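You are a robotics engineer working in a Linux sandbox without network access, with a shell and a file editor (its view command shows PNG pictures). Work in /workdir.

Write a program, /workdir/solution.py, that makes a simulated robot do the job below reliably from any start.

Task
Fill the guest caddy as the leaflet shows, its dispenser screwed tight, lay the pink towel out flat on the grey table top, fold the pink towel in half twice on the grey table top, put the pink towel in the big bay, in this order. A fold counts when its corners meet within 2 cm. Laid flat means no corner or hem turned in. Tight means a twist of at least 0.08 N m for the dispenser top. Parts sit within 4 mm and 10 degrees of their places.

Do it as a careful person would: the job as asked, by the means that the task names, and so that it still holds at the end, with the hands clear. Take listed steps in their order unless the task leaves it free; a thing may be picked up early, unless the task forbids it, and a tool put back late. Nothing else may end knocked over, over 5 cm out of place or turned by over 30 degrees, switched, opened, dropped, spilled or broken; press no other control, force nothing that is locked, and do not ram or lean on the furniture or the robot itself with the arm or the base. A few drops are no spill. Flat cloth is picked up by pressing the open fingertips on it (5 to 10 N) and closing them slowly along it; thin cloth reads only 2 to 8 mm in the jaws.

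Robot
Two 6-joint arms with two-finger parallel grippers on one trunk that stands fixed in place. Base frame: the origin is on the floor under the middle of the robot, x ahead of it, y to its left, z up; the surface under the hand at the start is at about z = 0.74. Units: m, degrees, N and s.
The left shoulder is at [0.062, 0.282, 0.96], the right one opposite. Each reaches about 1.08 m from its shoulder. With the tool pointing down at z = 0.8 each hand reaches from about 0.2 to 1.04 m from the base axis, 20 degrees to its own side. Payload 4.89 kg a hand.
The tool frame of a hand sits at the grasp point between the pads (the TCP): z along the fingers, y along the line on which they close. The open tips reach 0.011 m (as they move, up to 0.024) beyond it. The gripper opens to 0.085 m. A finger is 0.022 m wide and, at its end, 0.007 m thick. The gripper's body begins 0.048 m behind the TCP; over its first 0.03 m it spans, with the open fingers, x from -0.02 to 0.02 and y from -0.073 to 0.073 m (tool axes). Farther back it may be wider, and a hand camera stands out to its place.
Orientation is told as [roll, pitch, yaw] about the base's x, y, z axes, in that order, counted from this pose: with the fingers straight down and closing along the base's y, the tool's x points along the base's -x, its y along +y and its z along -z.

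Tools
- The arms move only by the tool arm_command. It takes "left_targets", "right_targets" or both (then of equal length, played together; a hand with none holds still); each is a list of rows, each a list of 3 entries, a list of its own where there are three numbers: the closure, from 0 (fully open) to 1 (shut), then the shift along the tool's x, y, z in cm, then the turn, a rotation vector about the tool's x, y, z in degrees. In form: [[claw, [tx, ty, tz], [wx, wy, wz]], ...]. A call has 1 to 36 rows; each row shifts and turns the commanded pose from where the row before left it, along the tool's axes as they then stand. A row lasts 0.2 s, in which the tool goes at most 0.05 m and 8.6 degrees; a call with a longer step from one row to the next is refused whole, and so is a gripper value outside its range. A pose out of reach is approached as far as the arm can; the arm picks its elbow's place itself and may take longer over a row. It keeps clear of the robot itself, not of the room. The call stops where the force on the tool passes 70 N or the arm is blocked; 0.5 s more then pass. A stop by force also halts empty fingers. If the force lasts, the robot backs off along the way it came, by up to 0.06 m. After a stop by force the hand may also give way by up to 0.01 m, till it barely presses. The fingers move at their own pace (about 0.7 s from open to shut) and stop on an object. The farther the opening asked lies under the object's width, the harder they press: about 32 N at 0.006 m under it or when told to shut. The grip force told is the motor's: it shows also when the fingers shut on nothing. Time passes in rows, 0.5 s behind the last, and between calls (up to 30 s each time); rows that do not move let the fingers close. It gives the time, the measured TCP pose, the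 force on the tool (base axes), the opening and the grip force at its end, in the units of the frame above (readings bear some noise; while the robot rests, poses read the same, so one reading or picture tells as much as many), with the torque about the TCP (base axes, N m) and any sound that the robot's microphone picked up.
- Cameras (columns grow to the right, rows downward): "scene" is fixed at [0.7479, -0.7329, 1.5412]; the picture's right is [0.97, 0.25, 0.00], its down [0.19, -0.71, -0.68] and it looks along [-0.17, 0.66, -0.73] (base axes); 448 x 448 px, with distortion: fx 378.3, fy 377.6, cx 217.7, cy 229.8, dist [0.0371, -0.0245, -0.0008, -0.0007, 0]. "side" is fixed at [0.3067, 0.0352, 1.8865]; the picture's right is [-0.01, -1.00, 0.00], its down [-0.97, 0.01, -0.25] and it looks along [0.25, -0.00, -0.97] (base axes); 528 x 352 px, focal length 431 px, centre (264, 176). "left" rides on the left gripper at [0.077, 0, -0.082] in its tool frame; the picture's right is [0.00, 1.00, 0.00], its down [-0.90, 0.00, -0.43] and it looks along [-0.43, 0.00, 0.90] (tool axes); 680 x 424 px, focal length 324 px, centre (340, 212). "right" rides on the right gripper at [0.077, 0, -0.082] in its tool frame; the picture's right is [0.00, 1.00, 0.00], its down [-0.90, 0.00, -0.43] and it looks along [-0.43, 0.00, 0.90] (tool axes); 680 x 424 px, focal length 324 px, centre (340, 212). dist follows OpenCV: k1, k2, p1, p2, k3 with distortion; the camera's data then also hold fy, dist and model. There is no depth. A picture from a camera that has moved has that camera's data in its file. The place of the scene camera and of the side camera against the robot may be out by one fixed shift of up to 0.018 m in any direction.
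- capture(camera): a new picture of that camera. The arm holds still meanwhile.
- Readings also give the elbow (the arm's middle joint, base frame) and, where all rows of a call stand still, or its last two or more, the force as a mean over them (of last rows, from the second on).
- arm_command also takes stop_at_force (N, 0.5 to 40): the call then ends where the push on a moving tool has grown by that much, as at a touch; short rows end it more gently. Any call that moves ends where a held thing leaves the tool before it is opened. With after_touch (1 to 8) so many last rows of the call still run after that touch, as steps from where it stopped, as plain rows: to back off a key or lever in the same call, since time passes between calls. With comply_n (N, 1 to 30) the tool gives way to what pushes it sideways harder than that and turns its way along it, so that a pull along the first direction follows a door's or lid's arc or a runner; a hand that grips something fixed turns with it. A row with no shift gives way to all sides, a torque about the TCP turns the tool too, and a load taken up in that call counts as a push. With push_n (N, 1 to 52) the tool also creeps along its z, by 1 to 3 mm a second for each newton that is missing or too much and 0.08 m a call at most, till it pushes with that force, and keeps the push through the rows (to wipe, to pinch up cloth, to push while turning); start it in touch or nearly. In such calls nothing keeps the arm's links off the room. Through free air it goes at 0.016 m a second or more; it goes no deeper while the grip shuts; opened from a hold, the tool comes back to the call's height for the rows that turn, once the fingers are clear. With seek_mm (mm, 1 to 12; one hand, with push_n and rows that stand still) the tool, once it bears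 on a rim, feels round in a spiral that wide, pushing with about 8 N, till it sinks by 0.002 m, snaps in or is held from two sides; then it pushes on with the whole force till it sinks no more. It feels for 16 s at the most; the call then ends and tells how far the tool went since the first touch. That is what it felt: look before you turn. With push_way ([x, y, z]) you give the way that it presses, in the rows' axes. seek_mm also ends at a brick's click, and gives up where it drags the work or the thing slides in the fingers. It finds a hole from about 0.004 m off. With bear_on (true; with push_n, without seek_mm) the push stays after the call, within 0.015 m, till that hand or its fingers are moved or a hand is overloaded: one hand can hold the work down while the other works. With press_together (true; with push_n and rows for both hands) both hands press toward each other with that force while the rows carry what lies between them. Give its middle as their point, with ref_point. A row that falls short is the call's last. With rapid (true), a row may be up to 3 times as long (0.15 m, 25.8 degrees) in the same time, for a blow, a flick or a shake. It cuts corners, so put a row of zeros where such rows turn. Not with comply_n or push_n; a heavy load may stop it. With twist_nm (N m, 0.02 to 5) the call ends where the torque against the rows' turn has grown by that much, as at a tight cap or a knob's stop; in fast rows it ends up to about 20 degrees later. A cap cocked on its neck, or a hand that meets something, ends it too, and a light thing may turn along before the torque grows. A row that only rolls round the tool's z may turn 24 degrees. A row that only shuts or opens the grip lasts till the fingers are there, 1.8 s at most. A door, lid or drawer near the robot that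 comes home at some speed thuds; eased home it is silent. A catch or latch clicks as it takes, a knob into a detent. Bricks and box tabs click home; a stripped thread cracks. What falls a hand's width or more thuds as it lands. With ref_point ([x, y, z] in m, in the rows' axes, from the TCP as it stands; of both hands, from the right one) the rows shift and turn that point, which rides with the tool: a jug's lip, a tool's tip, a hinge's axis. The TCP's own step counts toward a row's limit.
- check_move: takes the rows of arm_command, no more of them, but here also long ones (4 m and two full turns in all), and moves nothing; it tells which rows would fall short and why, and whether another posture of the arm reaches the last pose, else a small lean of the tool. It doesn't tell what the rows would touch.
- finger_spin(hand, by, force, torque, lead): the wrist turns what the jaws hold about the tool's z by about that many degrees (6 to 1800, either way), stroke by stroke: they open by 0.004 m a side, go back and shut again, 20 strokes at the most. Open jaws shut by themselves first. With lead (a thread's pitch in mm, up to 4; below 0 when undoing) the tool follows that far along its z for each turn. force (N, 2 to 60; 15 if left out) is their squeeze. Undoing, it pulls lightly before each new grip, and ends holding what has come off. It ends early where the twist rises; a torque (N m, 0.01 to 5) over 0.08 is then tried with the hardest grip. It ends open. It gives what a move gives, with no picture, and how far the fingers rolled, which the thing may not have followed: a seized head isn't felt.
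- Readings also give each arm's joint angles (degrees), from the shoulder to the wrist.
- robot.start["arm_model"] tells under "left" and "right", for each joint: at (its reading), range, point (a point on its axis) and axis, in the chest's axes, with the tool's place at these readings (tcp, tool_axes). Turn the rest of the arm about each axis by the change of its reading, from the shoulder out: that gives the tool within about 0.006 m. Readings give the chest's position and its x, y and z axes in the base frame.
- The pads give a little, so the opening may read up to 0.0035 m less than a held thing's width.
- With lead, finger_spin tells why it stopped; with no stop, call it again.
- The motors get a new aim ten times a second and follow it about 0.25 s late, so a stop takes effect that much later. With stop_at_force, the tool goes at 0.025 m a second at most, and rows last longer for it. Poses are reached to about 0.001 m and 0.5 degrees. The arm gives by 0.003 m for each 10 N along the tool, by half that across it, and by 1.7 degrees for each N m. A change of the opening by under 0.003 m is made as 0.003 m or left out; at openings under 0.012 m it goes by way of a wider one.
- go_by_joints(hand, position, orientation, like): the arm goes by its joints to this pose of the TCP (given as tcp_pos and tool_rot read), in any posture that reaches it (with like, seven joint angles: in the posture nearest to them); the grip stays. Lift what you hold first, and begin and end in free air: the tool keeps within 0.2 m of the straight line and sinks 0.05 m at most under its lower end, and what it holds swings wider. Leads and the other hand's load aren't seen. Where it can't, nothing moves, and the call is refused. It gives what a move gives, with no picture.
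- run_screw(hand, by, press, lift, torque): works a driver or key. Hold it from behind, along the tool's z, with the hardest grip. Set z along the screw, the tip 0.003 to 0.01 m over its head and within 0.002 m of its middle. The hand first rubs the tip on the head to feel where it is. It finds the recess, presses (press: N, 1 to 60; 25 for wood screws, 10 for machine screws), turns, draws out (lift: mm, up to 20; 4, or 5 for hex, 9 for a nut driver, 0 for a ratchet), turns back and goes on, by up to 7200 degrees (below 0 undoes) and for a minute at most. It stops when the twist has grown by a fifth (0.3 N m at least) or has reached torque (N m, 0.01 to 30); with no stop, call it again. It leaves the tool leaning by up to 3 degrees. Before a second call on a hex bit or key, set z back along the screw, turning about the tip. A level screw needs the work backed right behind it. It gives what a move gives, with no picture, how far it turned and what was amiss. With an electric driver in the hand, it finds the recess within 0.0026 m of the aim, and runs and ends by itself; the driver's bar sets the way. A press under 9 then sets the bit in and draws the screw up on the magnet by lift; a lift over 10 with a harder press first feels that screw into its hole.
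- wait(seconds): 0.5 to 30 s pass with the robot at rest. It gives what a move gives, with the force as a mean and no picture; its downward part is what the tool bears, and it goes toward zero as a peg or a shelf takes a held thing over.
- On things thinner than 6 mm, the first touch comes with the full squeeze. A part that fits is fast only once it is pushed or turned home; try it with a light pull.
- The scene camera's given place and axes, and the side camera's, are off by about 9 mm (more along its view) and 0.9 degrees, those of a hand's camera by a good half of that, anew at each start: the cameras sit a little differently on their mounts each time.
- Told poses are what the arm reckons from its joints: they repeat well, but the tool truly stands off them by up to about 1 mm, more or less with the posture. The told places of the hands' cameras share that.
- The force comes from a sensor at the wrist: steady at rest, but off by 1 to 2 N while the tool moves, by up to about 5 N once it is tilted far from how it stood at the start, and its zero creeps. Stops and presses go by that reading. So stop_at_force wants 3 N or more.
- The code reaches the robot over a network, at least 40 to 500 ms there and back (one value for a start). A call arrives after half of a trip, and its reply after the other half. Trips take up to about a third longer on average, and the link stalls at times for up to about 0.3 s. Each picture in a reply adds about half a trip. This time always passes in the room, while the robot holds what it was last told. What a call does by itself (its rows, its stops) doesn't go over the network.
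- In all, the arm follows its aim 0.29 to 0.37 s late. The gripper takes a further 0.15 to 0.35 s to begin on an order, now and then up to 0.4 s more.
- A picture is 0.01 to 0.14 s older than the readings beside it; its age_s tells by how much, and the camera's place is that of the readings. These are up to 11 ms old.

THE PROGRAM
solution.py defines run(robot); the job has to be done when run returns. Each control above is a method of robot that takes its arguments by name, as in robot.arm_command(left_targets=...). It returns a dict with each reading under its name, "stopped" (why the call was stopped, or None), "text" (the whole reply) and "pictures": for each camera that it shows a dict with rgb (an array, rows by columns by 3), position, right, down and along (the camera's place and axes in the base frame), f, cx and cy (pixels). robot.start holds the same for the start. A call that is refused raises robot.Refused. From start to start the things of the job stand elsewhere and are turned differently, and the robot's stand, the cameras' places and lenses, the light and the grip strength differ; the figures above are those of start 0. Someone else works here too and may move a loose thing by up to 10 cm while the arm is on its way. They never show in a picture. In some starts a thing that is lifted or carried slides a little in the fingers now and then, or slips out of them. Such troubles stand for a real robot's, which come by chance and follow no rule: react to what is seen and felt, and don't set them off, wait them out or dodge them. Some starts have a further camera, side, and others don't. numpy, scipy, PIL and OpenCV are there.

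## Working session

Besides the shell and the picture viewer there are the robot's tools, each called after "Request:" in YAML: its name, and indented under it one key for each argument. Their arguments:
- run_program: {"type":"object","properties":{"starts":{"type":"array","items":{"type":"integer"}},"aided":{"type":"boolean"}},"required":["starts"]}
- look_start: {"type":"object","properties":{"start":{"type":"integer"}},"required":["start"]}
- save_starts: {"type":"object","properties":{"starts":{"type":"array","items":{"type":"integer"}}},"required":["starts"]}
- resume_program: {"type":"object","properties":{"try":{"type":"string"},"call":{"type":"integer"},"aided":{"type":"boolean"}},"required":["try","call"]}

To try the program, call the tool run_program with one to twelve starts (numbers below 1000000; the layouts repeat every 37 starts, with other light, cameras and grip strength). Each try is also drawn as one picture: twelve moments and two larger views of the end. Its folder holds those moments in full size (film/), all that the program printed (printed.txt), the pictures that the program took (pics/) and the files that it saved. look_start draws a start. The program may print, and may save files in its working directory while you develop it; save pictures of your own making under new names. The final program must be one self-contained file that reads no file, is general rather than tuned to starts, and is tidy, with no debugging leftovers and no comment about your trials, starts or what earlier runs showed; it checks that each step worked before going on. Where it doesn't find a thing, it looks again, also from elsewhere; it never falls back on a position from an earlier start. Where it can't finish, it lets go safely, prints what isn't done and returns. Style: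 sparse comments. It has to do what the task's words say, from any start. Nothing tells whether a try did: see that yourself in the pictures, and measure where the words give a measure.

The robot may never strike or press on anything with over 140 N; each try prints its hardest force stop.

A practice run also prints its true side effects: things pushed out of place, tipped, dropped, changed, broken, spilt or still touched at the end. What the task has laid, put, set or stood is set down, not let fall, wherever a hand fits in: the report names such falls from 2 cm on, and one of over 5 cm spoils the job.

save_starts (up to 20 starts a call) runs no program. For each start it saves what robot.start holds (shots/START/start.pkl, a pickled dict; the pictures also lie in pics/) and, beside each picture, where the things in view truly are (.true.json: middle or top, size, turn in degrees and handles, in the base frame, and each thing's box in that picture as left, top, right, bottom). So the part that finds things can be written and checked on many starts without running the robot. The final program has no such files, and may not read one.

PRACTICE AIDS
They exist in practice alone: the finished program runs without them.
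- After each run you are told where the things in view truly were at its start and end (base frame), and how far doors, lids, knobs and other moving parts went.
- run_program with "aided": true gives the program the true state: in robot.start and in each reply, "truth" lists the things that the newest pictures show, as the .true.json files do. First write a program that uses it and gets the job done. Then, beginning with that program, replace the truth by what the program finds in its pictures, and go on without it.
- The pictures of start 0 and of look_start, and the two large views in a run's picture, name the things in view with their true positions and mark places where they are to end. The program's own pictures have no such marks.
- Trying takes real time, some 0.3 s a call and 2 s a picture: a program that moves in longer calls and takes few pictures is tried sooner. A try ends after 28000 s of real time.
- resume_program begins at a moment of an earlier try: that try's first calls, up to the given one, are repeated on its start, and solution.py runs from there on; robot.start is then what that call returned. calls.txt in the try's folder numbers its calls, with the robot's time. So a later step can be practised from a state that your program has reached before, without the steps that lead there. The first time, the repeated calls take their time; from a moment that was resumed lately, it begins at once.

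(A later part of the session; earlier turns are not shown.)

Request:
run_program:
  starts: [0,1,12,15,28,34]
  aided: true

```text
start 0: the program ran to its end; ended at 429 s after 242 calls; force stops 1, the hardest at 74 N; side effects: none; picture: runs/008_start0/film.png
truly, at the start (base frame, m): square dispenser bottle middle [0.683, -0.376, 0.785], turned -3.0 degrees; round guest jar middle [0.5, -0.495, 0.779], turned 90.0 degrees; wooden jar lid middle [0.505, -0.405, 0.763], turned 90.0 degrees; oblong soap holder middle [0.647, -0.462, 0.76], turned 67.0 degrees; yellow guest soap middle [0.636, -0.219, 0.755], turned 144.0 degrees; dispenser top middle [0.429, -0.339, 0.762], turned -3.0 degrees; pink towel middle [0.484, -0.15, 0.76], its own corners [[0.505, -0.271, 0.745], [0.561, -0.171, 0.749], [0.618, -0.049, 0.743], [0.467, -0.234, 0.793]], 30% lying open; grey table top top [0.695, -0.1, 0.74], turned -90.0 degrees; big bay top [0.495, 0.136, 0.746], turned -90.0 degrees; guest caddy middle [0.495, 0.18, 0.755], turned -90.0 degrees; guest set board middle [0.495, -0.45, 0.782], turned -90.0 degrees; caddy leaflet middle [0.873, -0.052, 0.873], turned -87.0 degrees
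truly, at the end (base frame, m): square dispenser bottle middle [0.59, 0.277, 0.791], turned -3.0 degrees; round guest jar middle [0.509, 0.277, 0.776], turned 91.0 degrees; wooden jar lid middle [0.51, 0.277, 0.813], turned 89.0 degrees; oblong soap holder middle [0.417, 0.277, 0.757], turned 89.0 degrees; yellow guest soap middle [0.418, 0.278, 0.765], turned 89.0 degrees; dispenser top middle [0.583, 0.272, 0.818], turned -52.0 degrees; pink towel middle [0.484, -0.15, 0.76], its own corners [[0.505, -0.271, 0.745], [0.561, -0.171, 0.749], [0.618, -0.049, 0.743], [0.467, -0.234, 0.793]], 30% lying open; grey table top top [0.695, -0.1, 0.74], turned -90.0 degrees; big bay top [0.495, 0.136, 0.746], turned -90.0 degrees; guest caddy middle [0.495, 0.18, 0.755], turned -90.0 degrees; guest set board middle [0.495, -0.45, 0.782], turned -90.0 degrees; blue t-shirt middle [0.683, -0.706, 0.772], its own corners (two of the hem, then the upper outer ends) [[0.604, -0.71, 0.741], [0.676, -0.702, 0.741], [0.732, -0.804, 0.741], [0.628, -0.629, 0.741]], the middle of its top edge [0.767, -0.729, 0.745], 21% lying open
pump: it is no longer there
pump: it is no longer there

start 1: the program ran to its end; ended at 401 s after 212 calls; force stops 0; side effects: none; picture: runs/008_start1/film.png
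truly, at the start (base frame, m): square dispenser bottle middle [0.573, -0.296, 0.765], turned -167.0 degrees; round guest jar middle [0.469, -0.492, 0.779], turned -153.0 degrees; wooden jar lid middle [0.505, -0.405, 0.763], turned 90.0 degrees; oblong soap holder middle [0.454, -0.643, 0.751], turned -38.0 degrees; yellow guest soap middle [0.361, -0.375, 0.764], turned -105.0 degrees; dispenser top middle [0.376, -0.477, 0.768], turned 23.0 degrees; pink towel middle [0.482, -0.168, 0.759], its own corners [[0.51, -0.293, 0.745], [0.602, -0.178, 0.743], [0.604, -0.052, 0.746], [0.474, -0.253, 0.797]], 33% lying open; grey table top top [0.695, -0.1, 0.74], turned -90.0 degrees; big bay top [0.495, 0.136, 0.746], turned -90.0 degrees; caddy leaflet middle [0.8, -0.059, 0.873], turned -90.0 degrees; guest caddy middle [0.495, 0.18, 0.755], turned -90.0 degrees; guest set board middle [0.495, -0.45, 0.782], turned -90.0 degrees
truly, at the end (base frame, m): square dispenser bottle middle [0.589, 0.277, 0.791], turned 87.0 degrees; round guest jar middle [0.509, 0.276, 0.776], turned -152.0 degrees; wooden jar lid middle [0.509, 0.276, 0.813], turned 90.0 degrees; oblong soap holder middle [0.418, 0.277, 0.757], turned -89.0 degrees; yellow guest soap middle [0.418, 0.278, 0.765], turned -90.0 degrees; dispenser top middle [0.581, 0.275, 0.818], turned -74.0 degrees; pink towel middle [0.482, -0.168, 0.759], its own corners [[0.51, -0.293, 0.745], [0.602, -0.178, 0.743], [0.604, -0.052, 0.746], [0.474, -0.253, 0.797]], 33% lying open; grey table top top [0.695, -0.1, 0.74], turned -90.0 degrees; big bay top [0.495, 0.136, 0.746], turned -90.0 degrees; guest caddy middle [0.495, 0.18, 0.755], turned -90.0 degrees; guest set board middle [0.495, -0.45, 0.782], turned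 -90.0 degrees; blue t-shirt middle [0.683, -0.706, 0.772], its own corners (two of the hem, then the upper outer ends) [[0.604, -0.71, 0.741], [0.676, -0.702, 0.741], [0.732, -0.804, 0.741], [0.628, -0.629, 0.741]], the middle of its top edge [0.767, -0.729, 0.745], 21% lying open

start 12: the program ran to its end; ended at 420 s after 222 calls; force stops 0; side effects: none; picture: runs/008_start12/film.png
truly, at the start (base frame, m): square dispenser bottle middle [0.274, -0.206, 0.785], turned -99.0 degrees; round guest jar middle [0.405, -0.447, 0.779], turned 90.0 degrees; wooden jar lid middle [0.375, -0.367, 0.763], turned -56.0 degrees; oblong soap holder middle [0.301, -0.519, 0.757], turned -149.0 degrees; yellow guest soap middle [0.536, -0.492, 0.763], turned 63.0 degrees; dispenser top middle [0.522, -0.337, 0.774], turned 132.0 degrees; pink towel middle [0.44, -0.176, 0.758], its own corners [[0.48, -0.292, 0.745], [0.525, -0.189, 0.749], [0.542, -0.036, 0.746], [0.445, -0.259, 0.798]], 32% lying open; grey table top top [0.595, -0.05, 0.74], turned -90.0 degrees; big bay top [0.395, 0.186, 0.746], turned -90.0 degrees; caddy leaflet middle [0.752, -0.09, 0.873], turned -96.0 degrees; guest caddy middle [0.395, 0.23, 0.755], turned -90.0 degrees
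truly, at the end (base frame, m): square dispenser bottle middle [0.489, 0.328, 0.791], turned -90.0 degrees; round guest jar middle [0.411, 0.328, 0.776], turned 92.0 degrees; wooden jar lid middle [0.411, 0.329, 0.813], turned -55.0 degrees; oblong soap holder middle [0.317, 0.328, 0.757], turned -90.0 degrees; yellow guest soap middle [0.316, 0.329, 0.765], turned 90.0 degrees; dispenser top middle [0.528, 0.345, 0.759], turned 99.0 degrees; pink towel middle [0.44, -0.176, 0.758], its own corners [[0.48, -0.292, 0.745], [0.525, -0.189, 0.749], [0.542, -0.036, 0.746], [0.445, -0.259, 0.798]], 32% lying open; grey table top top [0.595, -0.05, 0.74], turned -90.0 degrees; big bay top [0.395, 0.186, 0.746], turned -90.0 degrees; guest caddy middle [0.395, 0.23, 0.755], turned -90.0 degrees; guest set board middle [0.399, -0.402, 0.782], turned -90.0 degrees; blue t-shirt middle [0.583, -0.656, 0.772], its own corners (two of the hem, then the upper outer ends) [[0.504, -0.66, 0.741], [0.576, -0.652, 0.741], [0.632, -0.754, 0.741], [0.528, -0.579, 0.741]], the middle of its top edge [0.667, -0.679, 0.745], 21% lying open
pump: no way to take it
pump: no way to take it
pump: no way to take it

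start 15: the program ran to its end; ended at 464 s after 250 calls; force stops 0; side effects: none; picture: runs/008_start15/film.png
truly, at the start (base frame, m): square dispenser bottle middle [0.774, -0.26, 0.765], turned 51.0 degrees; round guest jar middle [0.607, -0.434, 0.779], turned 88.0 degrees; wooden jar lid middle [0.642, -0.331, 0.763], turned 149.0 degrees; oblong soap holder middle [0.472, -0.478, 0.759], turned 33.0 degrees; yellow guest soap middle [0.456, -0.321, 0.764], turned 37.0 degrees; dispenser top middle [0.54, -0.264, 0.762], turned -13.0 degrees; pink towel middle [0.641, -0.139, 0.761], its own corners [[0.694, -0.251, 0.746], [0.717, -0.133, 0.748], [0.725, 0.008, 0.745], [0.682, -0.224, 0.787]], 29% lying open; grey table top top [0.795, -0.05, 0.74], turned -90.0 degrees; big bay top [0.595, 0.186, 0.746], turned -90.0 degrees; guest caddy middle [0.595, 0.23, 0.755], turned -90.0 degrees; guest set board middle [0.603, -0.389, 0.782], turned -92.0 degrees; caddy leaflet middle [0.892, -0.01, 0.873], turned -96.0 degrees
truly, at the end (base frame, m): square dispenser bottle middle [0.689, 0.329, 0.791], turned 90.0 degrees; round guest jar middle [0.61, 0.329, 0.776], turned 88.0 degrees; wooden jar lid middle [0.611, 0.328, 0.813], turned 149.0 degrees; oblong soap holder middle [0.518, 0.327, 0.757], turned 90.0 degrees; yellow guest soap middle [0.518, 0.328, 0.765], turned 90.0 degrees; dispenser top middle [0.682, 0.325, 0.818], turned -65.0 degrees; pink towel middle [0.641, -0.139, 0.761], its own corners [[0.694, -0.251, 0.746], [0.717, -0.133, 0.748], [0.725, 0.008, 0.745], [0.682, -0.224, 0.787]], 29% lying open; grey table top top [0.795, -0.05, 0.74], turned -90.0 degrees; big bay top [0.595, 0.186, 0.746], turned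 -90.0 degrees; guest caddy middle [0.595, 0.23, 0.755], turned -90.0 degrees; guest set board middle [0.603, -0.39, 0.782], turned -92.0 degrees; blue t-shirt middle [0.783, -0.656, 0.772], its own corners (two of the hem, then the upper outer ends) [[0.704, -0.66, 0.741], [0.776, -0.652, 0.741], [0.832, -0.754, 0.741], [0.728, -0.579, 0.741]], the middle of its top edge [0.867, -0.679, 0.745], 21% lying open
bottle: the grip missed
bottle: the grip missed
holder: it is no longer there

start 28: the program ran to its end; ended at 378 s after 212 calls; force stops 0; side effects: none; picture: runs/008_start28/film.png
truly, at the start (base frame, m): square dispenser bottle middle [0.594, -0.492, 0.789], turned -135.0 degrees; round guest jar middle [0.4, -0.495, 0.779], turned 90.0 degrees; wooden jar lid middle [0.421, -0.418, 0.763], turned 17.0 degrees; oblong soap holder middle [0.285, -0.523, 0.76], turned 35.0 degrees; yellow guest soap middle [0.322, -0.35, 0.761], turned 66.0 degrees; dispenser top middle [0.423, -0.319, 0.762], turned 158.0 degrees; pink towel middle [0.352, -0.185, 0.761], its own corners [[0.404, -0.294, 0.746], [0.43, -0.177, 0.747], [0.433, -0.038, 0.744], [0.38, -0.277, 0.79]], 29% lying open; grey table top top [0.595, -0.1, 0.74], turned -90.0 degrees; big bay top [0.395, 0.136, 0.746], turned -90.0 degrees; caddy leaflet middle [0.717, -0.079, 0.873], turned -108.0 degrees; guest caddy middle [0.395, 0.18, 0.755], turned -90.0 degrees
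truly, at the end (base frame, m): square dispenser bottle middle [0.551, 0.275, 0.774], turned -86.0 degrees; round guest jar middle [0.409, 0.277, 0.776], turned 91.0 degrees; wooden jar lid middle [0.41, 0.277, 0.813], turned 16.0 degrees; oblong soap holder middle [0.319, 0.278, 0.757], turned 90.0 degrees; yellow guest soap middle [0.319, 0.278, 0.765], turned 90.0 degrees; dispenser top middle [0.582, 0.284, 0.765], turned -29.0 degrees; pink towel middle [0.352, -0.185, 0.761], its own corners [[0.404, -0.294, 0.746], [0.43, -0.177, 0.747], [0.433, -0.038, 0.744], [0.38, -0.277, 0.79]], 29% lying open; grey table top top [0.595, -0.1, 0.74], turned -90.0 degrees; big bay top [0.395, 0.136, 0.746], turned -90.0 degrees; guest caddy middle [0.395, 0.18, 0.755], turned -90.0 degrees; guest set board middle [0.395, -0.45, 0.782], turned -90.0 degrees; blue t-shirt middle [0.583, -0.706, 0.772], its own corners (two of the hem, then the upper outer ends) [[0.504, -0.71, 0.741], [0.576, -0.702, 0.741], [0.632, -0.804, 0.741], [0.528, -0.629, 0.741]], the middle of its top edge [0.667, -0.729, 0.745], 21% lying open

start 34: the program ran to its end; ended at 382 s after 213 calls; force stops 0; side effects: none; picture: runs/008_start34/film.png
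truly, at the start (base frame, m): square dispenser bottle middle [0.553, -0.558, 0.789], turned -66.0 degrees; round guest jar middle [0.417, -0.484, 0.779], turned 91.0 degrees; wooden jar lid middle [0.428, -0.404, 0.763], turned 69.0 degrees; oblong soap holder middle [0.307, -0.555, 0.757], turned -28.0 degrees; yellow guest soap middle [0.569, -0.32, 0.76], turned -148.0 degrees; dispenser top middle [0.333, -0.304, 0.759], turned 93.0 degrees; pink towel middle [0.411, -0.194, 0.761], its own corners [[0.462, -0.308, 0.746], [0.491, -0.186, 0.748], [0.503, -0.048, 0.745], [0.43, -0.282, 0.794]], 29% lying open; grey table top top [0.595, -0.1, 0.74], turned -90.0 degrees; big bay top [0.395, 0.136, 0.746], turned -90.0 degrees; guest caddy middle [0.395, 0.18, 0.755], turned -90.0 degrees; caddy leaflet middle [0.769, -0.098, 0.873], turned -95.0 degrees; guest set board middle [0.412, -0.439, 0.782], turned -89.0 degrees
truly, at the end (base frame, m): square dispenser bottle middle [0.489, 0.275, 0.791], turned 1.0 degrees; round guest jar middle [0.41, 0.275, 0.776], turned 93.0 degrees; wooden jar lid middle [0.411, 0.275, 0.813], turned 70.0 degrees; oblong soap holder middle [0.319, 0.276, 0.757], turned -90.0 degrees; yellow guest soap middle [0.32, 0.276, 0.765], turned -90.0 degrees; dispenser top middle [0.481, 0.275, 0.818], turned -85.0 degrees; pink towel middle [0.411, -0.194, 0.761], its own corners [[0.462, -0.308, 0.746], [0.491, -0.186, 0.749], [0.503, -0.049, 0.745], [0.432, -0.282, 0.793]], 30% lying open; grey table top top [0.595, -0.1, 0.74], turned -90.0 degrees; big bay top [0.395, 0.136, 0.746], turned -90.0 degrees; guest caddy middle [0.396, 0.18, 0.755], turned -90.0 degrees; guest set board middle [0.412, -0.439, 0.782], turned -89.0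 degrees; blue t-shirt middle [0.583, -0.706, 0.772], its own corners (two of the hem, then the upper outer ends) [[0.504, -0.71, 0.741], [0.576, -0.702, 0.741], [0.632, -0.804, 0.741], [0.528, -0.629, 0.741]], the middle of its top edge [0.667, -0.729, 0.745], 21% lying open
```

```bash
cd /workdir; grep -v " pic " runs/008_start0/log.txt | cut -c1-420 | head -100
```

```text
   0 y0 None stopped in row 18 (right hand): the force on the tool passed its limit at 74 N (the readings are from after the stop) (hand on the other arm); the commanded pose is now the measured one [0.002,0.117,-0.0] [0.1,0.9,-0.4] [0.3,-0.2,-0.3] time_s: 9.7
left_tcp_pos: [0.505, -0.0595, 0.9509]
left_tool_rot: [-8.4, -0.2, -0.4]
left_ft_force: [0.1, 0.9, -0.4]
left_torque: [-0.07, 0.02, 0.0]
left_finger_gap: 0.0432
left_finger_force: 0.1
left_joint angles: [32.7, 22.2, 0.0, 93.6, 120.6, 83.0, 32.5]
left_elbow: [0.1921, 0.327, 1.353]
right_t
   0 y90 None None [0.0,0.098,0.0] [-0.8,26.6,-0.5] [0.9,-26.8,0.7] 
   0 yroll None None [0.0,0.082,0.001] [-1.1,5.7,0.4] [-0.6,-5.0,-1.3] 
   0 x0 None None [0.146,0.0,-0.001] [6.4,-0.1,-2.2] [-6.8,-0.4,2.0] 
   0 xroll None None [0.089,0.002,-0.001] [20.0,3.1,-2.7] [-21.3,-3.0,2.0] 
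   0 near 0.760 0 0.350 right hand would fall short: row 8, 9, 10, 11, 12, 13, 14, 15, 16, 17, 18, 19, 20, 21, 22, 23, 24, 25, 26 (row 8: the arm would meet the robot's body; short by 0.005 m and 0.0 degrees; no clear posture reaches the last pose from here)
   0 near 0.760 15 0.280 right hand would fall short: row 15, 16, 17, 18, 19, 20, 21, 22, 23, 24, 25, 26 (row 15: the arm would meet the robot's body; short by 0.011 m and 0.0 degrees; no clear posture reaches the last pose from here)
   0 near 0.950 0 0.190 right hand would fall short: row 16, 17, 18, 19, 20, 21, 22, 23, 24, 25, 26 (row 16: the arm would meet the robot's body; short by 0.004 m and 0.0 degrees; no clear posture reaches the last pose from here)
   0 near 1.200 0 0.190 right hand would fall short: row 22, 23, 24, 25, 26 (row 22: the arm can't take that pose from this posture; short by 0.004 m and 0.0 degrees; no clear posture reaches the last pose from here; it does with the tool turned by [-11.0, 11.0, 0.0] degrees about the base axes)
  56 survey [0.495,0.181,0.74] 0.140 0.833 [0.495,-0.45,0.74] 0.734 [0.778,-0.055,0.74] [[-5.4, 2.9, -8.8], [4.6, 1.3, -6.9]]
  56 search lid 0.737 err [ 0.5  0.5 -1.2] tilt 1/0
  56 search soap 0.826 err [ 1.3 -1.3  2.8] tilt 1/0
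  56 search jar 0.783 err [-0.1  0.7  1.5] tilt 0/0
  56 search holder 0.673 err [ 0.6 -1.4 -3.5] tilt 2/0
  56 search bottle 0.651 err [-1.3 -2.1  2.1] tilt 1/0
  56 search pump 0.561 err [ 2.1 -3.2  2.9] tilt 102/103
  64 refit bottle 1 0.697 err [-0.8 -0.8  1.8] tilt 2/0
  64 plan bottle right 0.080 w 0.050 0.066 yaw -2 lean 0 goal tilt 0
  67 refit bottle 2 0.510 err [-0.6 -1.1  0.7] tilt 2/0
  71 down r off [ 1.5 -0.1  0.2] yaw -3 F [0.1,-0.3,0.3] gap 66.0 
  73 shut r [0.684,-0.377,0.804] yaw -3 F [0.1,-0.2,0.4] gap 49.9 
  74 lifted r [0.683,-0.377,0.828] yaw -3 F [0.2,-0.2,-2.4] gap 49.9 
  78 in hand bottle 0.479 [-0.85,0.079,0.969] [-0.3,-1.5,0.1] err [ 0.6  0.2 -0.1] tilt 2/2
  82 put bottle r off [ 0.1 -0.  -0.8] yaw 0 F [0.1,-0.3,1.0] gap 49.9 stopped in row 5 (right hand): the force on the tool changed by as much as was asked; the commanded pose now lies on the row's line, as far along as the tool go
  88 refit bottle 1 0.722 err [0.2 0.4 0.6] tilt 0/0
  88 plan bottle left 0.025 w 0.050 0.066 yaw 1 lean 0 goal tilt 0
  91 refit bottle 2 0.623 err [0.1 0.3 0.3] tilt 0/0
  95 down l off [0.2 0.  0.2] yaw 0 F [-0.2,0.3,0.2] gap 66.5 
  97 shut l [0.494,0.122,0.809] yaw 0 F [0.2,0.0,0.1] gap 49.9 
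  98 lifted l [0.494,0.122,0.834] yaw 0 F [-0.5,0.0,-1.9] gap 49.9 
 101 in hand bottle 0.520 [0.25,-0.067,0.255] [0.0,0.1,-0.0] err [-0.8  0.  -0.5] tilt 0/0
 101 caddy [0.36,-0.096] 0.117 0.782 err [-0.1  0.8 -0.4] tilt 0/0
 104 put bottle l off [ 0.1 -0.2 -0.2] yaw -0 F [-0.2,0.1,-1.4] gap 49.9 stopped in row 6 (left hand): the force on the tool changed by as much as was asked; the commanded pose now lies on the row's line, as far along as the tool got
 109 caddy [-0.379,-0.312] 0.085 0.795 err [-0.5  0.5 -0.4] tilt 0/0
 109 refit bottle 1 0.715 err [0.2 0.6 0.5] tilt 0/0
 109 confirm bottle [0.699,0.281,-0.001] 0.352 0.169 {'name': 'square dispenser bottle', 'centre': [0.589, 0.277, 0.791], 'size': [0.05, 0.05, 0.091], 'yaw': 0.0, 'tilt': 0, 'foot_top_z': [0.746, 0.837]}
 111 refit pump 1 0.343 err [ 0.8 -2.9  2.5] tilt 102/103
 111 plan pump right 4.070 w 0.032 0.048 yaw 41 lean 0 goal tilt 103
 115 refit pump 2 0.296 err [ 0.7 -2.2  2.1] tilt 101/103
 115 FAILED pump it is no longer there
 119 refit pump 1 0.382 err [-0.4 -2.6  2.7] tilt 103/103
 119 plan pump right 4.080 w 0.032 0.048 yaw 42 lean 0 goal tilt 103
 122 refit pump 2 0.296 err [-0.5 -2.5  2.7] tilt 102/103
 122 FAILED pump it is no longer there
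 127 refit pump 1 0.383 err [-0.5 -2.6  3.1] tilt 103/103
 127 plan pump right 4.085 w 0.032 0.048 yaw 42 lean 0 goal tilt 103
 130 refit pump 2 0.304 err [ 0.8 -1.8  2. ] tilt 102/103
 133 down r off [0.6 0.1 0. ] yaw 42 F [-0.4,-0.3,0.5] gap 48.5 
 135 shut r [0.448,-0.336,0.779] yaw 42 F [-0.1,-0.1,0.7] gap 31.9 
 136 lifted r [0.448,-0.336,0.803] yaw 42 F [-0.1,-0.2,-0.7] gap 31.9 
 140 in hand pump 0.609 [1.608,-0.074,1.133] [-0.1,-0.6,-0.1] err [ 0.  -1.7  0.7] tilt 102/104
 143 put pump r off [0.3 0.3 2.4] yaw 89 F [0.0,-0.1,0.2] gap 31.9 stopped in row 5 (right hand): the force on the tool changed by as much as was asked; the commanded pose now lies on the row's line, as far along as the tool go
 150 refit pump 1 0.635 err [-1.  -0.3  1.3] tilt 102/103
 150 plan pump left 3.974 w 0.032 0.048 yaw 91 lean 48 goal tilt 0
 155 refit pump 2 0.585 err [ 0.1 -0.4 -0.2] tilt 101/103
 158 down l off [ 0.1 -0.6  0.7] yaw 90 F [-1.4,1.2,0.1] gap 48.5 
 160 shut l [0.466,0.158,0.778] yaw 90 F [-1.2,1.1,0.0] gap 31.9 
 161 lifted l [0.465,0.159,0.802] yaw 90 F [-1.1,0.9,-1.2] gap 31.9 
 166 in hand pump 0.571 [0.339,-0.108,0.915] [0.2,0.2,-0.2] err [ 0.8  1.2 -0.9] tilt 0/2
 166 caddy [0.0,0.0] 0.085 0.000 err [-0.5  0.5 -0.4] tilt 0/0
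 166 refit bottle 1 0.484 err [-0.2  0.8  0.5] tilt 0/0
 173 put pump l off [-0.7 -0.2  0.4] yaw 0 F [-1.8,-0.9,-2.6] gap 31.7 stopped in row 22 (left hand): the force on the tool changed by as much as was asked; the commanded pose now lies on the row's line, as far along as the tool go
 179 refit pump 1 0.550 err [ 0.3  1.3 -0.5] tilt 1/0
 188 regrip l off [-0.5  0.  -0.5] yaw 91 F [-0.4,-0.3,0.3] gap 31.7 
 190 twist l [0.59,0.278,0.856] yaw 31 F [-1.0,1.3,2.9] gap 31.7 
 190     [-0.13,-0.11,0.01] [0.7,19.3,112.8,132.2,89.6,31.6] time_s: 189.8
left_tcp_pos: [0.5898, 0.2777, 0.8559]
left_tool_rot: [-0.3, 0.2, 30.9]
left_ft_force: [-1.0, 1.3, 2.9]
left_torque: [-0.13, -0.11, 0.01]
left_finger_gap: 0.0317
left_finger_force: 32.0

 192 twist l [0.59,0.278,0.855] yaw -29 F [-0.3,-0.1,5.4] gap 31.7 
 192     [-0.02,0.06,0.03] [0.7,19.5,112.6,131.8,89.6,-28.4] 
 194 twist l [0.589,0.277,0.855] yaw -89 F [-1.1,-0.4,3.9] gap 31.7 
 194     [0.03,0.14,0.02] [0.9,19.5,112.7,131.9,89.8,-88.2] 
 196 twist l [0.589,0.278,0.854] yaw -149 F [-1.4,1.6,3.2] gap 31.7 
 196     [0.09,-0.07,0.02] [0.8,19.5,112.7,131.9,89.9,-148.3] 
 203 refit pump 1 0.562 err [-1.7  1.   2. ] tilt 1/0
 211 regrip l off [ 0.4  0.4 -0.2] yaw 30 F [-0.4,0.4,0.1] gap 31.7 
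 213 twist l [0.59,0.278,0.857] yaw -29 F [-0.3,-2.2,4.7] gap 31.7 
 213     [-0.03,0.01,0.01] [0.8,19.2,113.0,132.6,89.9,-28.5] time_s: 213.2
left_tcp_pos: [0.5895, 0.2779, 0.8567]
left_tool_rot: [0.1, -0.4, -29.3]
left_ft_force: [-0.3, -2.2, 4.7]
left_torque: [-0.03, 0.01, 0.01]
left_finger_gap: 0.0317
left_finger_force: 32.2
 215 twist l [0.589,0.278,0.856] yaw -90 F [-1.9,-0.6,5.4] gap 31.7 
 215     [0.03,-0.12,0.02] [0.8,19.3,112.9,132.3,89.9,-88.8] 
```

```bash
cd /workdir; grep -v " pic \|^left_\|^$" runs/008_start0/log.txt | sed -n '76,150p' | cut -c1-190 | sed 's/stopped in row/STOP/; s/the force on the tool changed.*//; s/{.name.*centre//'
```

```text
 213 twist l [0.59,0.278,0.857] yaw -29 F [-0.3,-2.2,4.7] gap 31.7 
 213     [-0.03,0.01,0.01] [0.8,19.2,113.0,132.6,89.9,-28.5] time_s: 213.2
 215 twist l [0.589,0.278,0.856] yaw -90 F [-1.9,-0.6,5.4] gap 31.7 
 215     [0.03,-0.12,0.02] [0.8,19.3,112.9,132.3,89.9,-88.8] 
 217 twist l [0.589,0.278,0.856] yaw -150 F [-2.3,-0.6,3.8] gap 31.7 
 217     [-0.01,0.0,0.02] [0.8,19.3,112.9,132.3,89.9,-148.9] 
 225 refit pump 1 0.493 err [-0.7 -0.2  2.7] tilt 0/0
 233 regrip l off [ 0.3 -0.4  0.2] yaw 29 F [-0.4,0.3,0.0] gap 31.7 
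 235 twist l [0.589,0.278,0.857] yaw -31 F [-1.6,2.0,5.3] gap 31.7 
 235     [-0.16,0.0,0.03] [0.8,19.3,112.6,131.8,89.8,-29.9] time_s: 235.3
l
 237 twist l [0.589,0.278,0.856] yaw -91 F [0.2,0.8,2.6] gap 31.7 
 237     [-0.03,0.09,0.02] [0.9,19.4,112.6,131.8,90.0,-89.9] 
 239 twist l [0.589,0.278,0.856] yaw -151 F [-1.3,1.3,3.1] gap 31.7 
 239     [0.11,0.02,0.01] [1.0,19.5,112.7,132.1,90.2,-149.8] 
 248 caddy [0.115,-0.073] 0.118 0.789 err [-0.4  0.4 -0.4] tilt 0/0
 248 refit pump 1 0.552 err [-1.9  1.5  4.5] tilt 0/0
 248 confirm pump [-1.013,-0.352,0.427] 0.226 -150.532 ': [0.583, 0.272, 0.818], 'size': [0.032, 0.048, 0.105], 'yaw': -52.0, 'tilt': 0, 'foot_top_z': [0.766
 251 refit jar 1 0.750 err [ 0.6 -0.4 -0.8] tilt 0/0
 251 plan jar right 0.053 w 0.054 0.070 yaw -1 lean 0 goal tilt 0
 253 refit jar 2 0.679 err [ 0.6 -0.  -0.1] tilt 1/0
 257 down r off [-0.6 -0.8  0.2] yaw -1 F [-0.4,-0.2,0.6] gap 70.3 
 259 shut r [0.5,-0.496,0.798] yaw -1 F [-0.2,-0.2,0.4] gap 53.3 
 260 lifted r [0.5,-0.496,0.822] yaw -1 F [0.5,0.0,-1.3] gap 53.3 
 264 in hand jar 0.636 [-0.214,-0.199,-0.627] [0.1,-0.5,0.0] err [0.6 0.3 0.7] tilt 1/1
 267 put jar r off [-0.1 -0.3  1.1] yaw -0 F [-0.3,0.0,1.3] gap 53.3 STOP 5 (right hand): 
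 274 refit jar 1 0.797 err [-0.4  0.5  2. ] tilt 1/0
 274 plan jar left 0.046 w 0.054 0.070 yaw 0 lean 0 goal tilt 0
 277 refit jar 2 0.675 err [-0.2  0.5  1.1] tilt 1/0
 281 down l off [ 0.4 -0.3 -0.9] yaw -1 F [-0.3,-0.3,0.1] gap 70.3 
 283 shut l [0.493,0.121,0.795] yaw -0 F [-0.4,0.3,0.4] gap 53.3 
 284 lifted l [0.493,0.121,0.819] yaw -0 F [0.0,0.6,-2.2] gap 53.3 
 286 in hand jar 0.646 [-0.136,-0.036,0.13] [-0.0,0.3,-0.0] err [-0.6  0.6  1. ] tilt 0/1
 286 caddy [0.136,0.559] 0.046 0.692 err [-0.2  0.9 -0.4] tilt 0/0
 290 put jar l off [0.  0.2 1. ] yaw -0 F [-1.1,0.4,0.0] gap 53.3 STOP 6 (left hand): 
 294 caddy [-0.109,-0.256] 0.022 0.774 err [-0.4  0.7 -0.3] tilt 0/0
 294 refit jar 1 0.773 err [-0.5  1.   1.9] tilt 1/0
 294 confirm jar [0.362,0.669,1.899] 1.105 0.125 ': [0.509, 0.277, 0.776], 'size': [0.054, 0.054, 0.06], 'yaw': 91.0, 'tilt': 0, 'foot_top_z': [0.746, 0.80
 296 refit lid 1 0.695 err [ 0.6 -0.4 -0.8] tilt 1/0
 296 plan lid right 0.086 w 0.015 0.031 yaw 1 lean 1 goal tilt 0
 299 refit lid 2 0.543 err [ 0.8 -0.1 -0.6] tilt 2/0
 302 down r off [ 1.  -0.9  0.4] yaw -0 F [-0.6,-0.2,0.8] gap 30.0 
 304 shut r [0.507,-0.406,0.789] yaw -0 F [-0.0,-0.1,0.6] gap 15.6 
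 305 lifted r [0.507,-0.407,0.814] yaw -0 F [-0.3,-0.5,-0.6] gap 15.6 
 308 in hand lid 0.398 [-0.027,-0.169,-0.495] [-0.0,-0.4,-0.0] err [ 0.3 -0.4 -0.5] tilt 0/2
 312 put lid r off [ 0.9 -0.2 -0.3] yaw -0 F [0.1,-0.7,1.0] gap 15.6 STOP 5 (right hand): 
 319 refit lid 1 0.605 err [-0.3  0.6  0.6] tilt 0/0
 319 plan lid left 0.013 w 0.015 0.031 yaw 0 lean 0 goal tilt 0
 322 refit lid 2 0.597 err [-0.3  0.8  0.8] tilt 0/0
 325 down l off [0.6 0.3 0.2] yaw 0 F [-0.8,0.3,0.6] gap 30.0 
 326 shut l [0.495,0.122,0.788] yaw 0 F [-0.8,0.3,0.5] gap 15.6 
 327 lifted l [0.495,0.122,0.813] yaw 0 F [-1.0,0.9,-0.7] gap 15.6 
 330 in hand lid 0.656 [-0.061,-0.238,0.469] [-0.0,1.8,-0.0] err [-0.1  0.3 -0.2] tilt 2/0
 330 caddy [0.5,0.27] -0.011 0.771 err [ 0.1  1.  -0.3] tilt 0/0
 330 refit jar 1 0.534 err [-0.   0.7  1.9] tilt 1/0
 333 put lid l off [ 0.3 -0.5  0.1] yaw 0 F [-0.7,0.7,0.2] gap 15.6 STOP 6 (left hand): 
 338 caddy [-0.579,-0.815] 0.175 0.811 err [-0.4  0.1 -0.3] tilt 0/0
 338 refit lid 1 0.608 err [-0.8  0.3  0.2] tilt 0/0
 338 confirm lid [-0.233,-0.526,0.113] 0.253 0.122 ': [0.51, 0.277, 0.813], 'size': [0.054, 0.054, 0.029], 'yaw': 89.0, 'tilt': 0, 'foot_top_z': [0.799, 0.8
 341 refit holder 1 0.740 err [ 1.  -0.5 -1.8] tilt 3/0
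 341 plan holder right 0.813 w 0.056 0.072 yaw -24 lean 3 goal tilt 0
 344 refit holder 2 0.582 err [ 0.4 -0.6 -0.1] tilt 1/0
 346 down r off [ 0.4 -0.2  0.4] yaw -24 F [-0.5,-0.4,0.5] gap 71.3 
 348 shut r [0.648,-0.463,0.782] yaw -24 F [-0.2,-0.5,0.6] gap 55.9 
 349 lifted r [0.648,-0.462,0.806] yaw -24 F [-0.1,-0.4,-1.2] gap 55.9 
 354 in hand holder 0.553 [0.081,-0.083,-0.246] [-0.0,0.9,0.2] err [ 0.5 -0.1  0. ] tilt 1/1
 357 put holder r off [-0.2 -0.7  0.8] yaw 0 F [0.1,-0.2,0.7] gap 55.9 STOP 5 (right hand): 
 364 refit holder 1 0.756 err [-0.3  0.6  0.7] tilt 1/0
 364 plan holder left 0.577 w 0.056 0.072 yaw 0 lean 1 goal tilt 0
 366 refit holder 2 0.615 err [-0.1  0.7  0.5] tilt 1/0
 369 down l off [ 0.6  0.1 -0.4] yaw 0 F [-0.1,0.5,0.4] gap 71.3 
 371 shut l [0.495,0.12,0.779] yaw 0 F [-0.2,0.3,0.6] gap 55.9 
 372 lifted l [0.495,0.12,0.803] yaw 0 F [-0.9,0.4,-1.4] gap 55.9 
 375 in hand holder 0.548 [-0.4,-0.213,0.834] [0.0,-0.7,0.0] err [-0.3  0.4 -0.6] tilt 1/1
 375 caddy [-0.029,-0.173] -0.100 0.512 err [-0.5 -0.  -0.3] tilt 0/0
```

```bash
cd /workdir; f(){ grep -v " pic \|^left_\|^right_\|^$" runs/008_start$1/log.txt | cut -c1-210 | sed 's/stopped in row/STOP/; s/the force on the tool changed.*//; s/{.name.*centre//'; }; f 12 | grep -n "pump\|FAIL\|seek\|regrip" | head -30; echo; f 28 | grep "pump\|FAIL\|seek\|regrip\|bottle" | tail -22; echo; f 15 | head -30 | tail -22;  f 15 | grep -B3 -A3 "FAILED holder"
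```

```text
7:  12 search pump 0.531 err [ 3.6 -3.  -7.7] tilt 106/122
28:  71 refit pump 1 0.459 err [ 5.9 -2.8 -6.8] tilt 107/122
29:  71 FAILED pump no way to take it
30:  76 refit pump 1 0.445 err [ 5.6 -3.  -6.4] tilt 107/122
31:  76 FAILED pump no way to take it
32:  80 refit pump 1 0.486 err [ 4.9 -2.2 -5.6] tilt 108/122
33:  80 FAILED pump no way to take it
34:  85 refit pump 1 0.495 err [ 5.  -2.4 -4.9] tilt 108/122
35:  85 plan pump right 6.951 w 0.032 0.041 yaw -64 lean 12 goal tilt 103
36:  90 refit pump 2 0.322 err [ 5.1 -2.8 -4.3] tilt 108/122
40: 100 in hand pump 0.259 [-0.281,0.3,-0.094] [0.0,0.4,-0.2] err [ 0.8 -4.2 -4.6] tilt 102/118
41: 103 put pump r off [ 0.2 -0.4  5.4] yaw -90 F [0.4,0.7,1.1] gap 31.7 STOP 4 (right hand): 
42: 110 refit pump 1 0.644 err [-0.6  1.4  6.7] tilt 102/103
43: 110 plan pump left 5.008 w 0.032 0.048 yaw 90 lean 48 goal tilt 0
44: 115 refit pump 2 0.481 err [-2.1  2.9 11. ] tilt 106/103
48: 126 in hand pump 0.193 [-0.398,0.03,-0.132] [-0.0,0.3,0.0] err [-8.3 -8.2  0.3] tilt 1/4
51: 130 put pump l off [-0.1  0.  54.4] yaw 45 F [0.2,2.1,1.1] gap 31.7 STOP 7 (left hand): 
52: 139 seek l off [35.8 35.8 41.1] yaw 44 F [-0.4,1.8,4.5] gap 31.4 
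54: 146 refit pump 1 0.112 err [-10.6  25.6 104.1] tilt 1/103
55: 157 regrip l off [ 0.6  0.1 -0.4] yaw 135 F [-0.4,0.1,0.5] gap 0.0 
66: 176 refit pump 1 0.148 err [-12.4  17.5 104.4] tilt 2/103
67: 184 regrip l off [ 0.3  0.3 -0.4] yaw 15 F [0.4,0.1,-0.3] gap 0.0 
75: 199 refit pump 1 0.116 err [  3.2  22.  104.2] tilt 1/103
76: 208 regrip l off [-0.2 -0.   1. ] yaw 15 F [0.5,-0.0,0.6] gap 0.0 
85: 223 refit pump 1 0.161 err [-13.5  17.6 104.1] tilt 2/103
86: 223 confirm pump [35.4,35.9,40.9] 1.465 -164.800 ': [0.528, 0.345, 0.759], 'size': [0.032, 0.048, 0.105], 'yaw': 99.0, 'tilt': 103, 'foot_top_z': [0.728, 0.791]}

  64 refit bottle 1 0.684 err [1.  0.4 1.6] tilt 0/0
  64 confirm bottle [1.548,1.615,1.101] 0.343 90.061 ': [0.49, 0.278, 0.791], 'size': [0.05, 0.05, 0.091], 'yaw': -90.0, 'tilt': 0, 'foot_top_z': [0.746, 0.837]}
  66 refit pump 1 0.497 err [1.6 2.3 1. ] tilt 103/103
  66 plan pump right 4.354 w 0.032 0.048 yaw 19 lean 4 goal tilt 103
  69 refit pump 2 0.456 err [1.4 2.3 0.8] tilt 101/103
  79 in hand pump 0.339 [-0.415,0.106,-0.071] [0.0,-0.5,-0.1] err [ 0.3 -2.   0.9] tilt 103/105
  82 put pump r off [0.5 0.1 2.5] yaw -90 F [0.0,0.7,1.5] gap 31.7 STOP 5 (right hand): 
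  89 refit pump 1 0.610 err [-0.5 -0.2  1.8] tilt 102/103
  89 plan pump left 5.326 w 0.032 0.048 yaw 91 lean 48 goal tilt 0
  94 refit pump 2 0.603 err [-0.9  0.9  2.3] tilt 104/103
 106 in hand pump 0.496 [-0.195,0.148,0.485] [-0.1,-1.0,0.1] err [-1.6  0.1 -0.1] tilt 1/1
 106 refit bottle 1 0.430 err [0.  0.5 1.6] tilt 0/0
 111 put pump l off [ 0.2 -0.4  7.2] yaw 0 F [1.6,-0.1,-1.7] gap 32.0 STOP 19 (left hand): 
 120 seek l off [46.2 -0.4  3.1] yaw 1 F [0.2,-0.4,4.7] gap 31.7 
 127 refit pump 1 0.055 err [-41.2  -1.2  62.6] tilt 1/104
 135 regrip l off [ 0.4  0.1 -0.1] yaw 90 F [-0.2,0.0,0.2] gap 0.0 
 151 refit pump 1 0.046 err [-52.3  -9.7  60.2] tilt 0/106
 159 regrip l off [ 0.  -0.5  0.2] yaw 30 F [-0.5,0.2,0.1] gap 0.0 
 173 refit pump 1 0.050 err [-38.3  -1.9  60.5] tilt 1/106
 181 regrip l off [ 0.6 -0.1 -0.2] yaw 30 F [0.2,0.2,0.5] gap 0.0 
 195 refit pump 1 0.043 err [-51.9  -9.6  60.2] tilt 1/106
 195 confirm pump [46.3,-0.5,3.2] 0.718 -149.900 ': [0.582, 0.284, 0.765], 'size': [0.032, 0.048, 0.105], 'yaw': -30.0, 'tilt': 106, 'foot_top_z': [0.731, 0.799]}

  19 plan bottle right 3.957 w 0.050 0.066 yaw 52 lean 5 goal tilt 90
  22 refit bottle 2 0.507 err [ 1.  -1.7 -0.7] tilt 88/90
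  26 down r off [ 0.3  0.  -0.3] yaw 51 F [-0.9,0.2,1.0] gap 66.3 
  28 shut r [0.783,-0.251,0.77] yaw 51 F [-0.8,0.2,0.7] gap 51.3 
  30 lifted r [0.783,-0.252,0.794] yaw 51 F [0.1,0.8,-1.7] gap 51.3 
  33 in hand bottle 0.410 [-0.976,-0.07,-0.681] [-0.0,-0.3,-0.0] err [ 0.5 -1.2 -0.3] tilt 89/91
  37 put bottle r off [0.1 0.2 1.5] yaw 90 F [-0.2,-0.3,-1.2] gap 50.7 STOP 5 (right hand): 
  44 refit bottle 1 0.655 err [-0.3  0.9  0.1] tilt 89/90
  44 plan bottle left 2.526 w 0.050 0.066 yaw -90 lean 38 goal tilt 0
  49 refit bottle 2 0.505 err [ 0.2 -0.5 -0.5] tilt 90/90
  53 down l off [-0.1 -0.  -0.5] yaw -91 F [-1.3,2.6,0.7] gap 66.3 
  55 shut l [0.565,0.188,0.776] yaw -91 F [-1.3,2.5,0.7] gap 56.7 
  55 FAILED bottle the grip missed
  63 refit bottle 1 0.679 err [-0.2  0.2 -1.9] tilt 89/90
  63 plan bottle left 5.798 w 0.050 0.066 yaw -91 lean 38 goal tilt 0
  68 refit bottle 2 0.509 err [-0.4 -0.4 -0.8] tilt 90/90
  72 down l off [-0.1 -0.2  0.4] yaw -91 F [-1.4,2.3,0.9] gap 66.3 
  74 shut l [0.566,0.188,0.776] yaw -91 F [-1.5,2.2,2.5] gap 56.1 
  74 FAILED bottle the grip missed
  82 refit bottle 1 0.697 err [ 0.4  0.4 -2.4] tilt 89/90
  82 plan bottle left 8.947 w 0.050 0.066 yaw -90 lean 38 goal tilt 0
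  87 refit bottle 2 0.501 err [ 0.  -0.4 -0.6] tilt 90/90
 357 refit holder 1 0.820 err [-0.4 -1.3 -0.6] tilt 7/9
 357 plan holder right 0.556 w 0.056 0.072 yaw -57 lean 3 goal tilt 0
 360 refit holder 2 0.066 err [20.5 69.7  7.5] tilt 7/0
 360 FAILED holder it is no longer there
 366 refit holder 1 0.087 err [21.4 70.3  7.6] tilt 7/0
 372 search holder 0.768 err [-1.7  0.3  2.1] tilt 0/0
 372 plan holder right 0.358 w 0.056 0.072 yaw -66 lean 0 goal tilt 0
```

```bash
cd /workdir; for s in 1 15 34; do grep -A1 "twist\|regrip\|put pump l" runs/008_start$s/log.txt | grep -v "pic\|--" | cut -c1-150 | sed 's/time_s.*//; s/yaw//; s/gap.....//' | awk '/twist/{printf "%s ",$0; next} {print $2,$3,$4,$5,$6,$7,$8}' | sed 's/F \[[^ ]*//; s/\] \[.*/]/' | tail -13; echo; done; grep -v " pic " runs/008_start15/log.txt | sed -n '30,36p' | cut -c1-150; grep pic runs/008_start15/log.txt | sed -n '9,20p' | tr '\n' ';'
```

```text
regrip l off [-0.4 -0.4 0.2] 90
 147 twist l [0.588,0.277,0.858]  30    [0.09,-0.02,0.02]
 149 twist l [0.588,0.277,0.858]  -30    [0.1,-0.05,0.01]
 151 twist l [0.589,0.277,0.857]  -90    [0.01,-0.18,0.02]
 153 twist l [0.589,0.277,0.856]  -150    [-0.08,-0.09,0.03]
regrip l off [0.4 0.2 0.2] 30
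 171 twist l [0.589,0.277,0.859]  -30    [-0.02,-0.08,0.04]
 173 twist l [0.588,0.277,0.858]  -90    [-0.12,-0.04,0.03]
 175 twist l [0.588,0.277,0.858]  -150    [-0.04,-0.08,0.0]
regrip l off [-0.5 -0.4 0.1] 30
 193 twist l [0.588,0.277,0.858]  -30    [0.05,0.04,0.03]
 195 twist l [0.589,0.277,0.858]  -90    [0.09,-0.1,0.01]
 197 twist l [0.589,0.277,0.857]  -150    [0.04,-0.07,0.02]

regrip l off [-0. -0.1 0.4] 90
 204 twist l [0.689,0.328,0.862]  30    [-0.05,0.02,0.03]
 206 twist l [0.689,0.328,0.861]  -29    [-0.21,0.03,0.02]
 208 twist l [0.688,0.328,0.861]  -90    [-0.08,0.12,0.02]
 210 twist l [0.688,0.328,0.86]  -150    [0.09,0.0,0.06]
regrip l off [ 0.6 0.1 -0.4]
 228 twist l [0.69,0.328,0.861]  -30    [-0.08,0.04,0.04]
 230 twist l [0.689,0.328,0.86]  -90    [-0.01,0.17,0.04]
 232 twist l [0.689,0.328,0.86]  -150    [0.01,0.01,0.03]
regrip l off [ 0.1 -0. -0.1]
 250 twist l [0.689,0.328,0.861]  -30    [0.04,0.06,0.06]
 252 twist l [0.689,0.328,0.861]  -90    [0.02,0.13,0.03]
 254 twist l [0.689,0.328,0.86]  -150    [0.03,0.03,0.05]

 141 twist l [0.488,0.274,0.859]  76    [0.0,0.26,0.0]
 143 twist l [0.488,0.275,0.859]  16    [0.34,0.17,0.03]
 145 twist l [0.489,0.275,0.859]  -44    [0.21,-0.12,0.01]
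 147 twist l [0.489,0.275,0.858]  -105    [0.08,0.17,0.01]
 149 twist l [0.489,0.275,0.857]  -165    [0.28,0.12,-0.02]
regrip l off [ 0.3 -0.4 -0.8]
 167 twist l [0.489,0.275,0.859]  -45    [0.01,0.08,0.01]
 169 twist l [0.488,0.275,0.858]  -105    [0.08,0.14,0.0]
 170 twist l [0.489,0.275,0.858]  -164    [0.29,0.07,0.02]
regrip l off [-0.2 0.6 -0. ]
 188 twist l [0.488,0.276,0.86]  -44    [0.18,0.0,0.0]
 190 twist l [0.489,0.276,0.859]  -104    [0.18,-0.1,-0.01]
 193 twist l [0.489,0.276,0.859]  -164    [0.1,0.09,-0.01]

  87 refit bottle 2 0.501 err [ 0.  -0.4 -0.6] tilt 90/90
  91 down l off [ 0.  -0.4 -0. ] yaw -91 F [-1.3,2.5,0.7] gap 66.3 
  93 shut l [0.566,0.208,0.782] yaw -91 F [-1.2,2.4,0.8] gap 50.1 
  94 lifted l [0.566,0.208,0.808] yaw -91 F [-1.4,2.3,-1.7] gap 50.1 
  99 in hand bottle 0.353 [-0.617,0.151,0.165] [0.1,0.0,0.1] err [-0.1 -0.1 -1.4] tilt 1/0
 102 put bottle l off [ 0.1 -0.  -0.6] yaw 0 F [0.4,0.3,-0.2] gap 50.1 stopped in row 5 (left hand): the force on the tool changed by as much as was a
 107 refit bottle 1 0.716 err [-0.1  0.3  0.8] tilt 0/0
  19 pic 8 r;  22 pic 9 r;  33 pic 10 r;  44 pic 11 l;  49 pic 12 l;  63 pic 13 l;  68 pic 14 l;  82 pic 15 l;  87 pic 16 l;  99 pic 17 l; 107 pic 18 l; 112 pic 19 l;
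```

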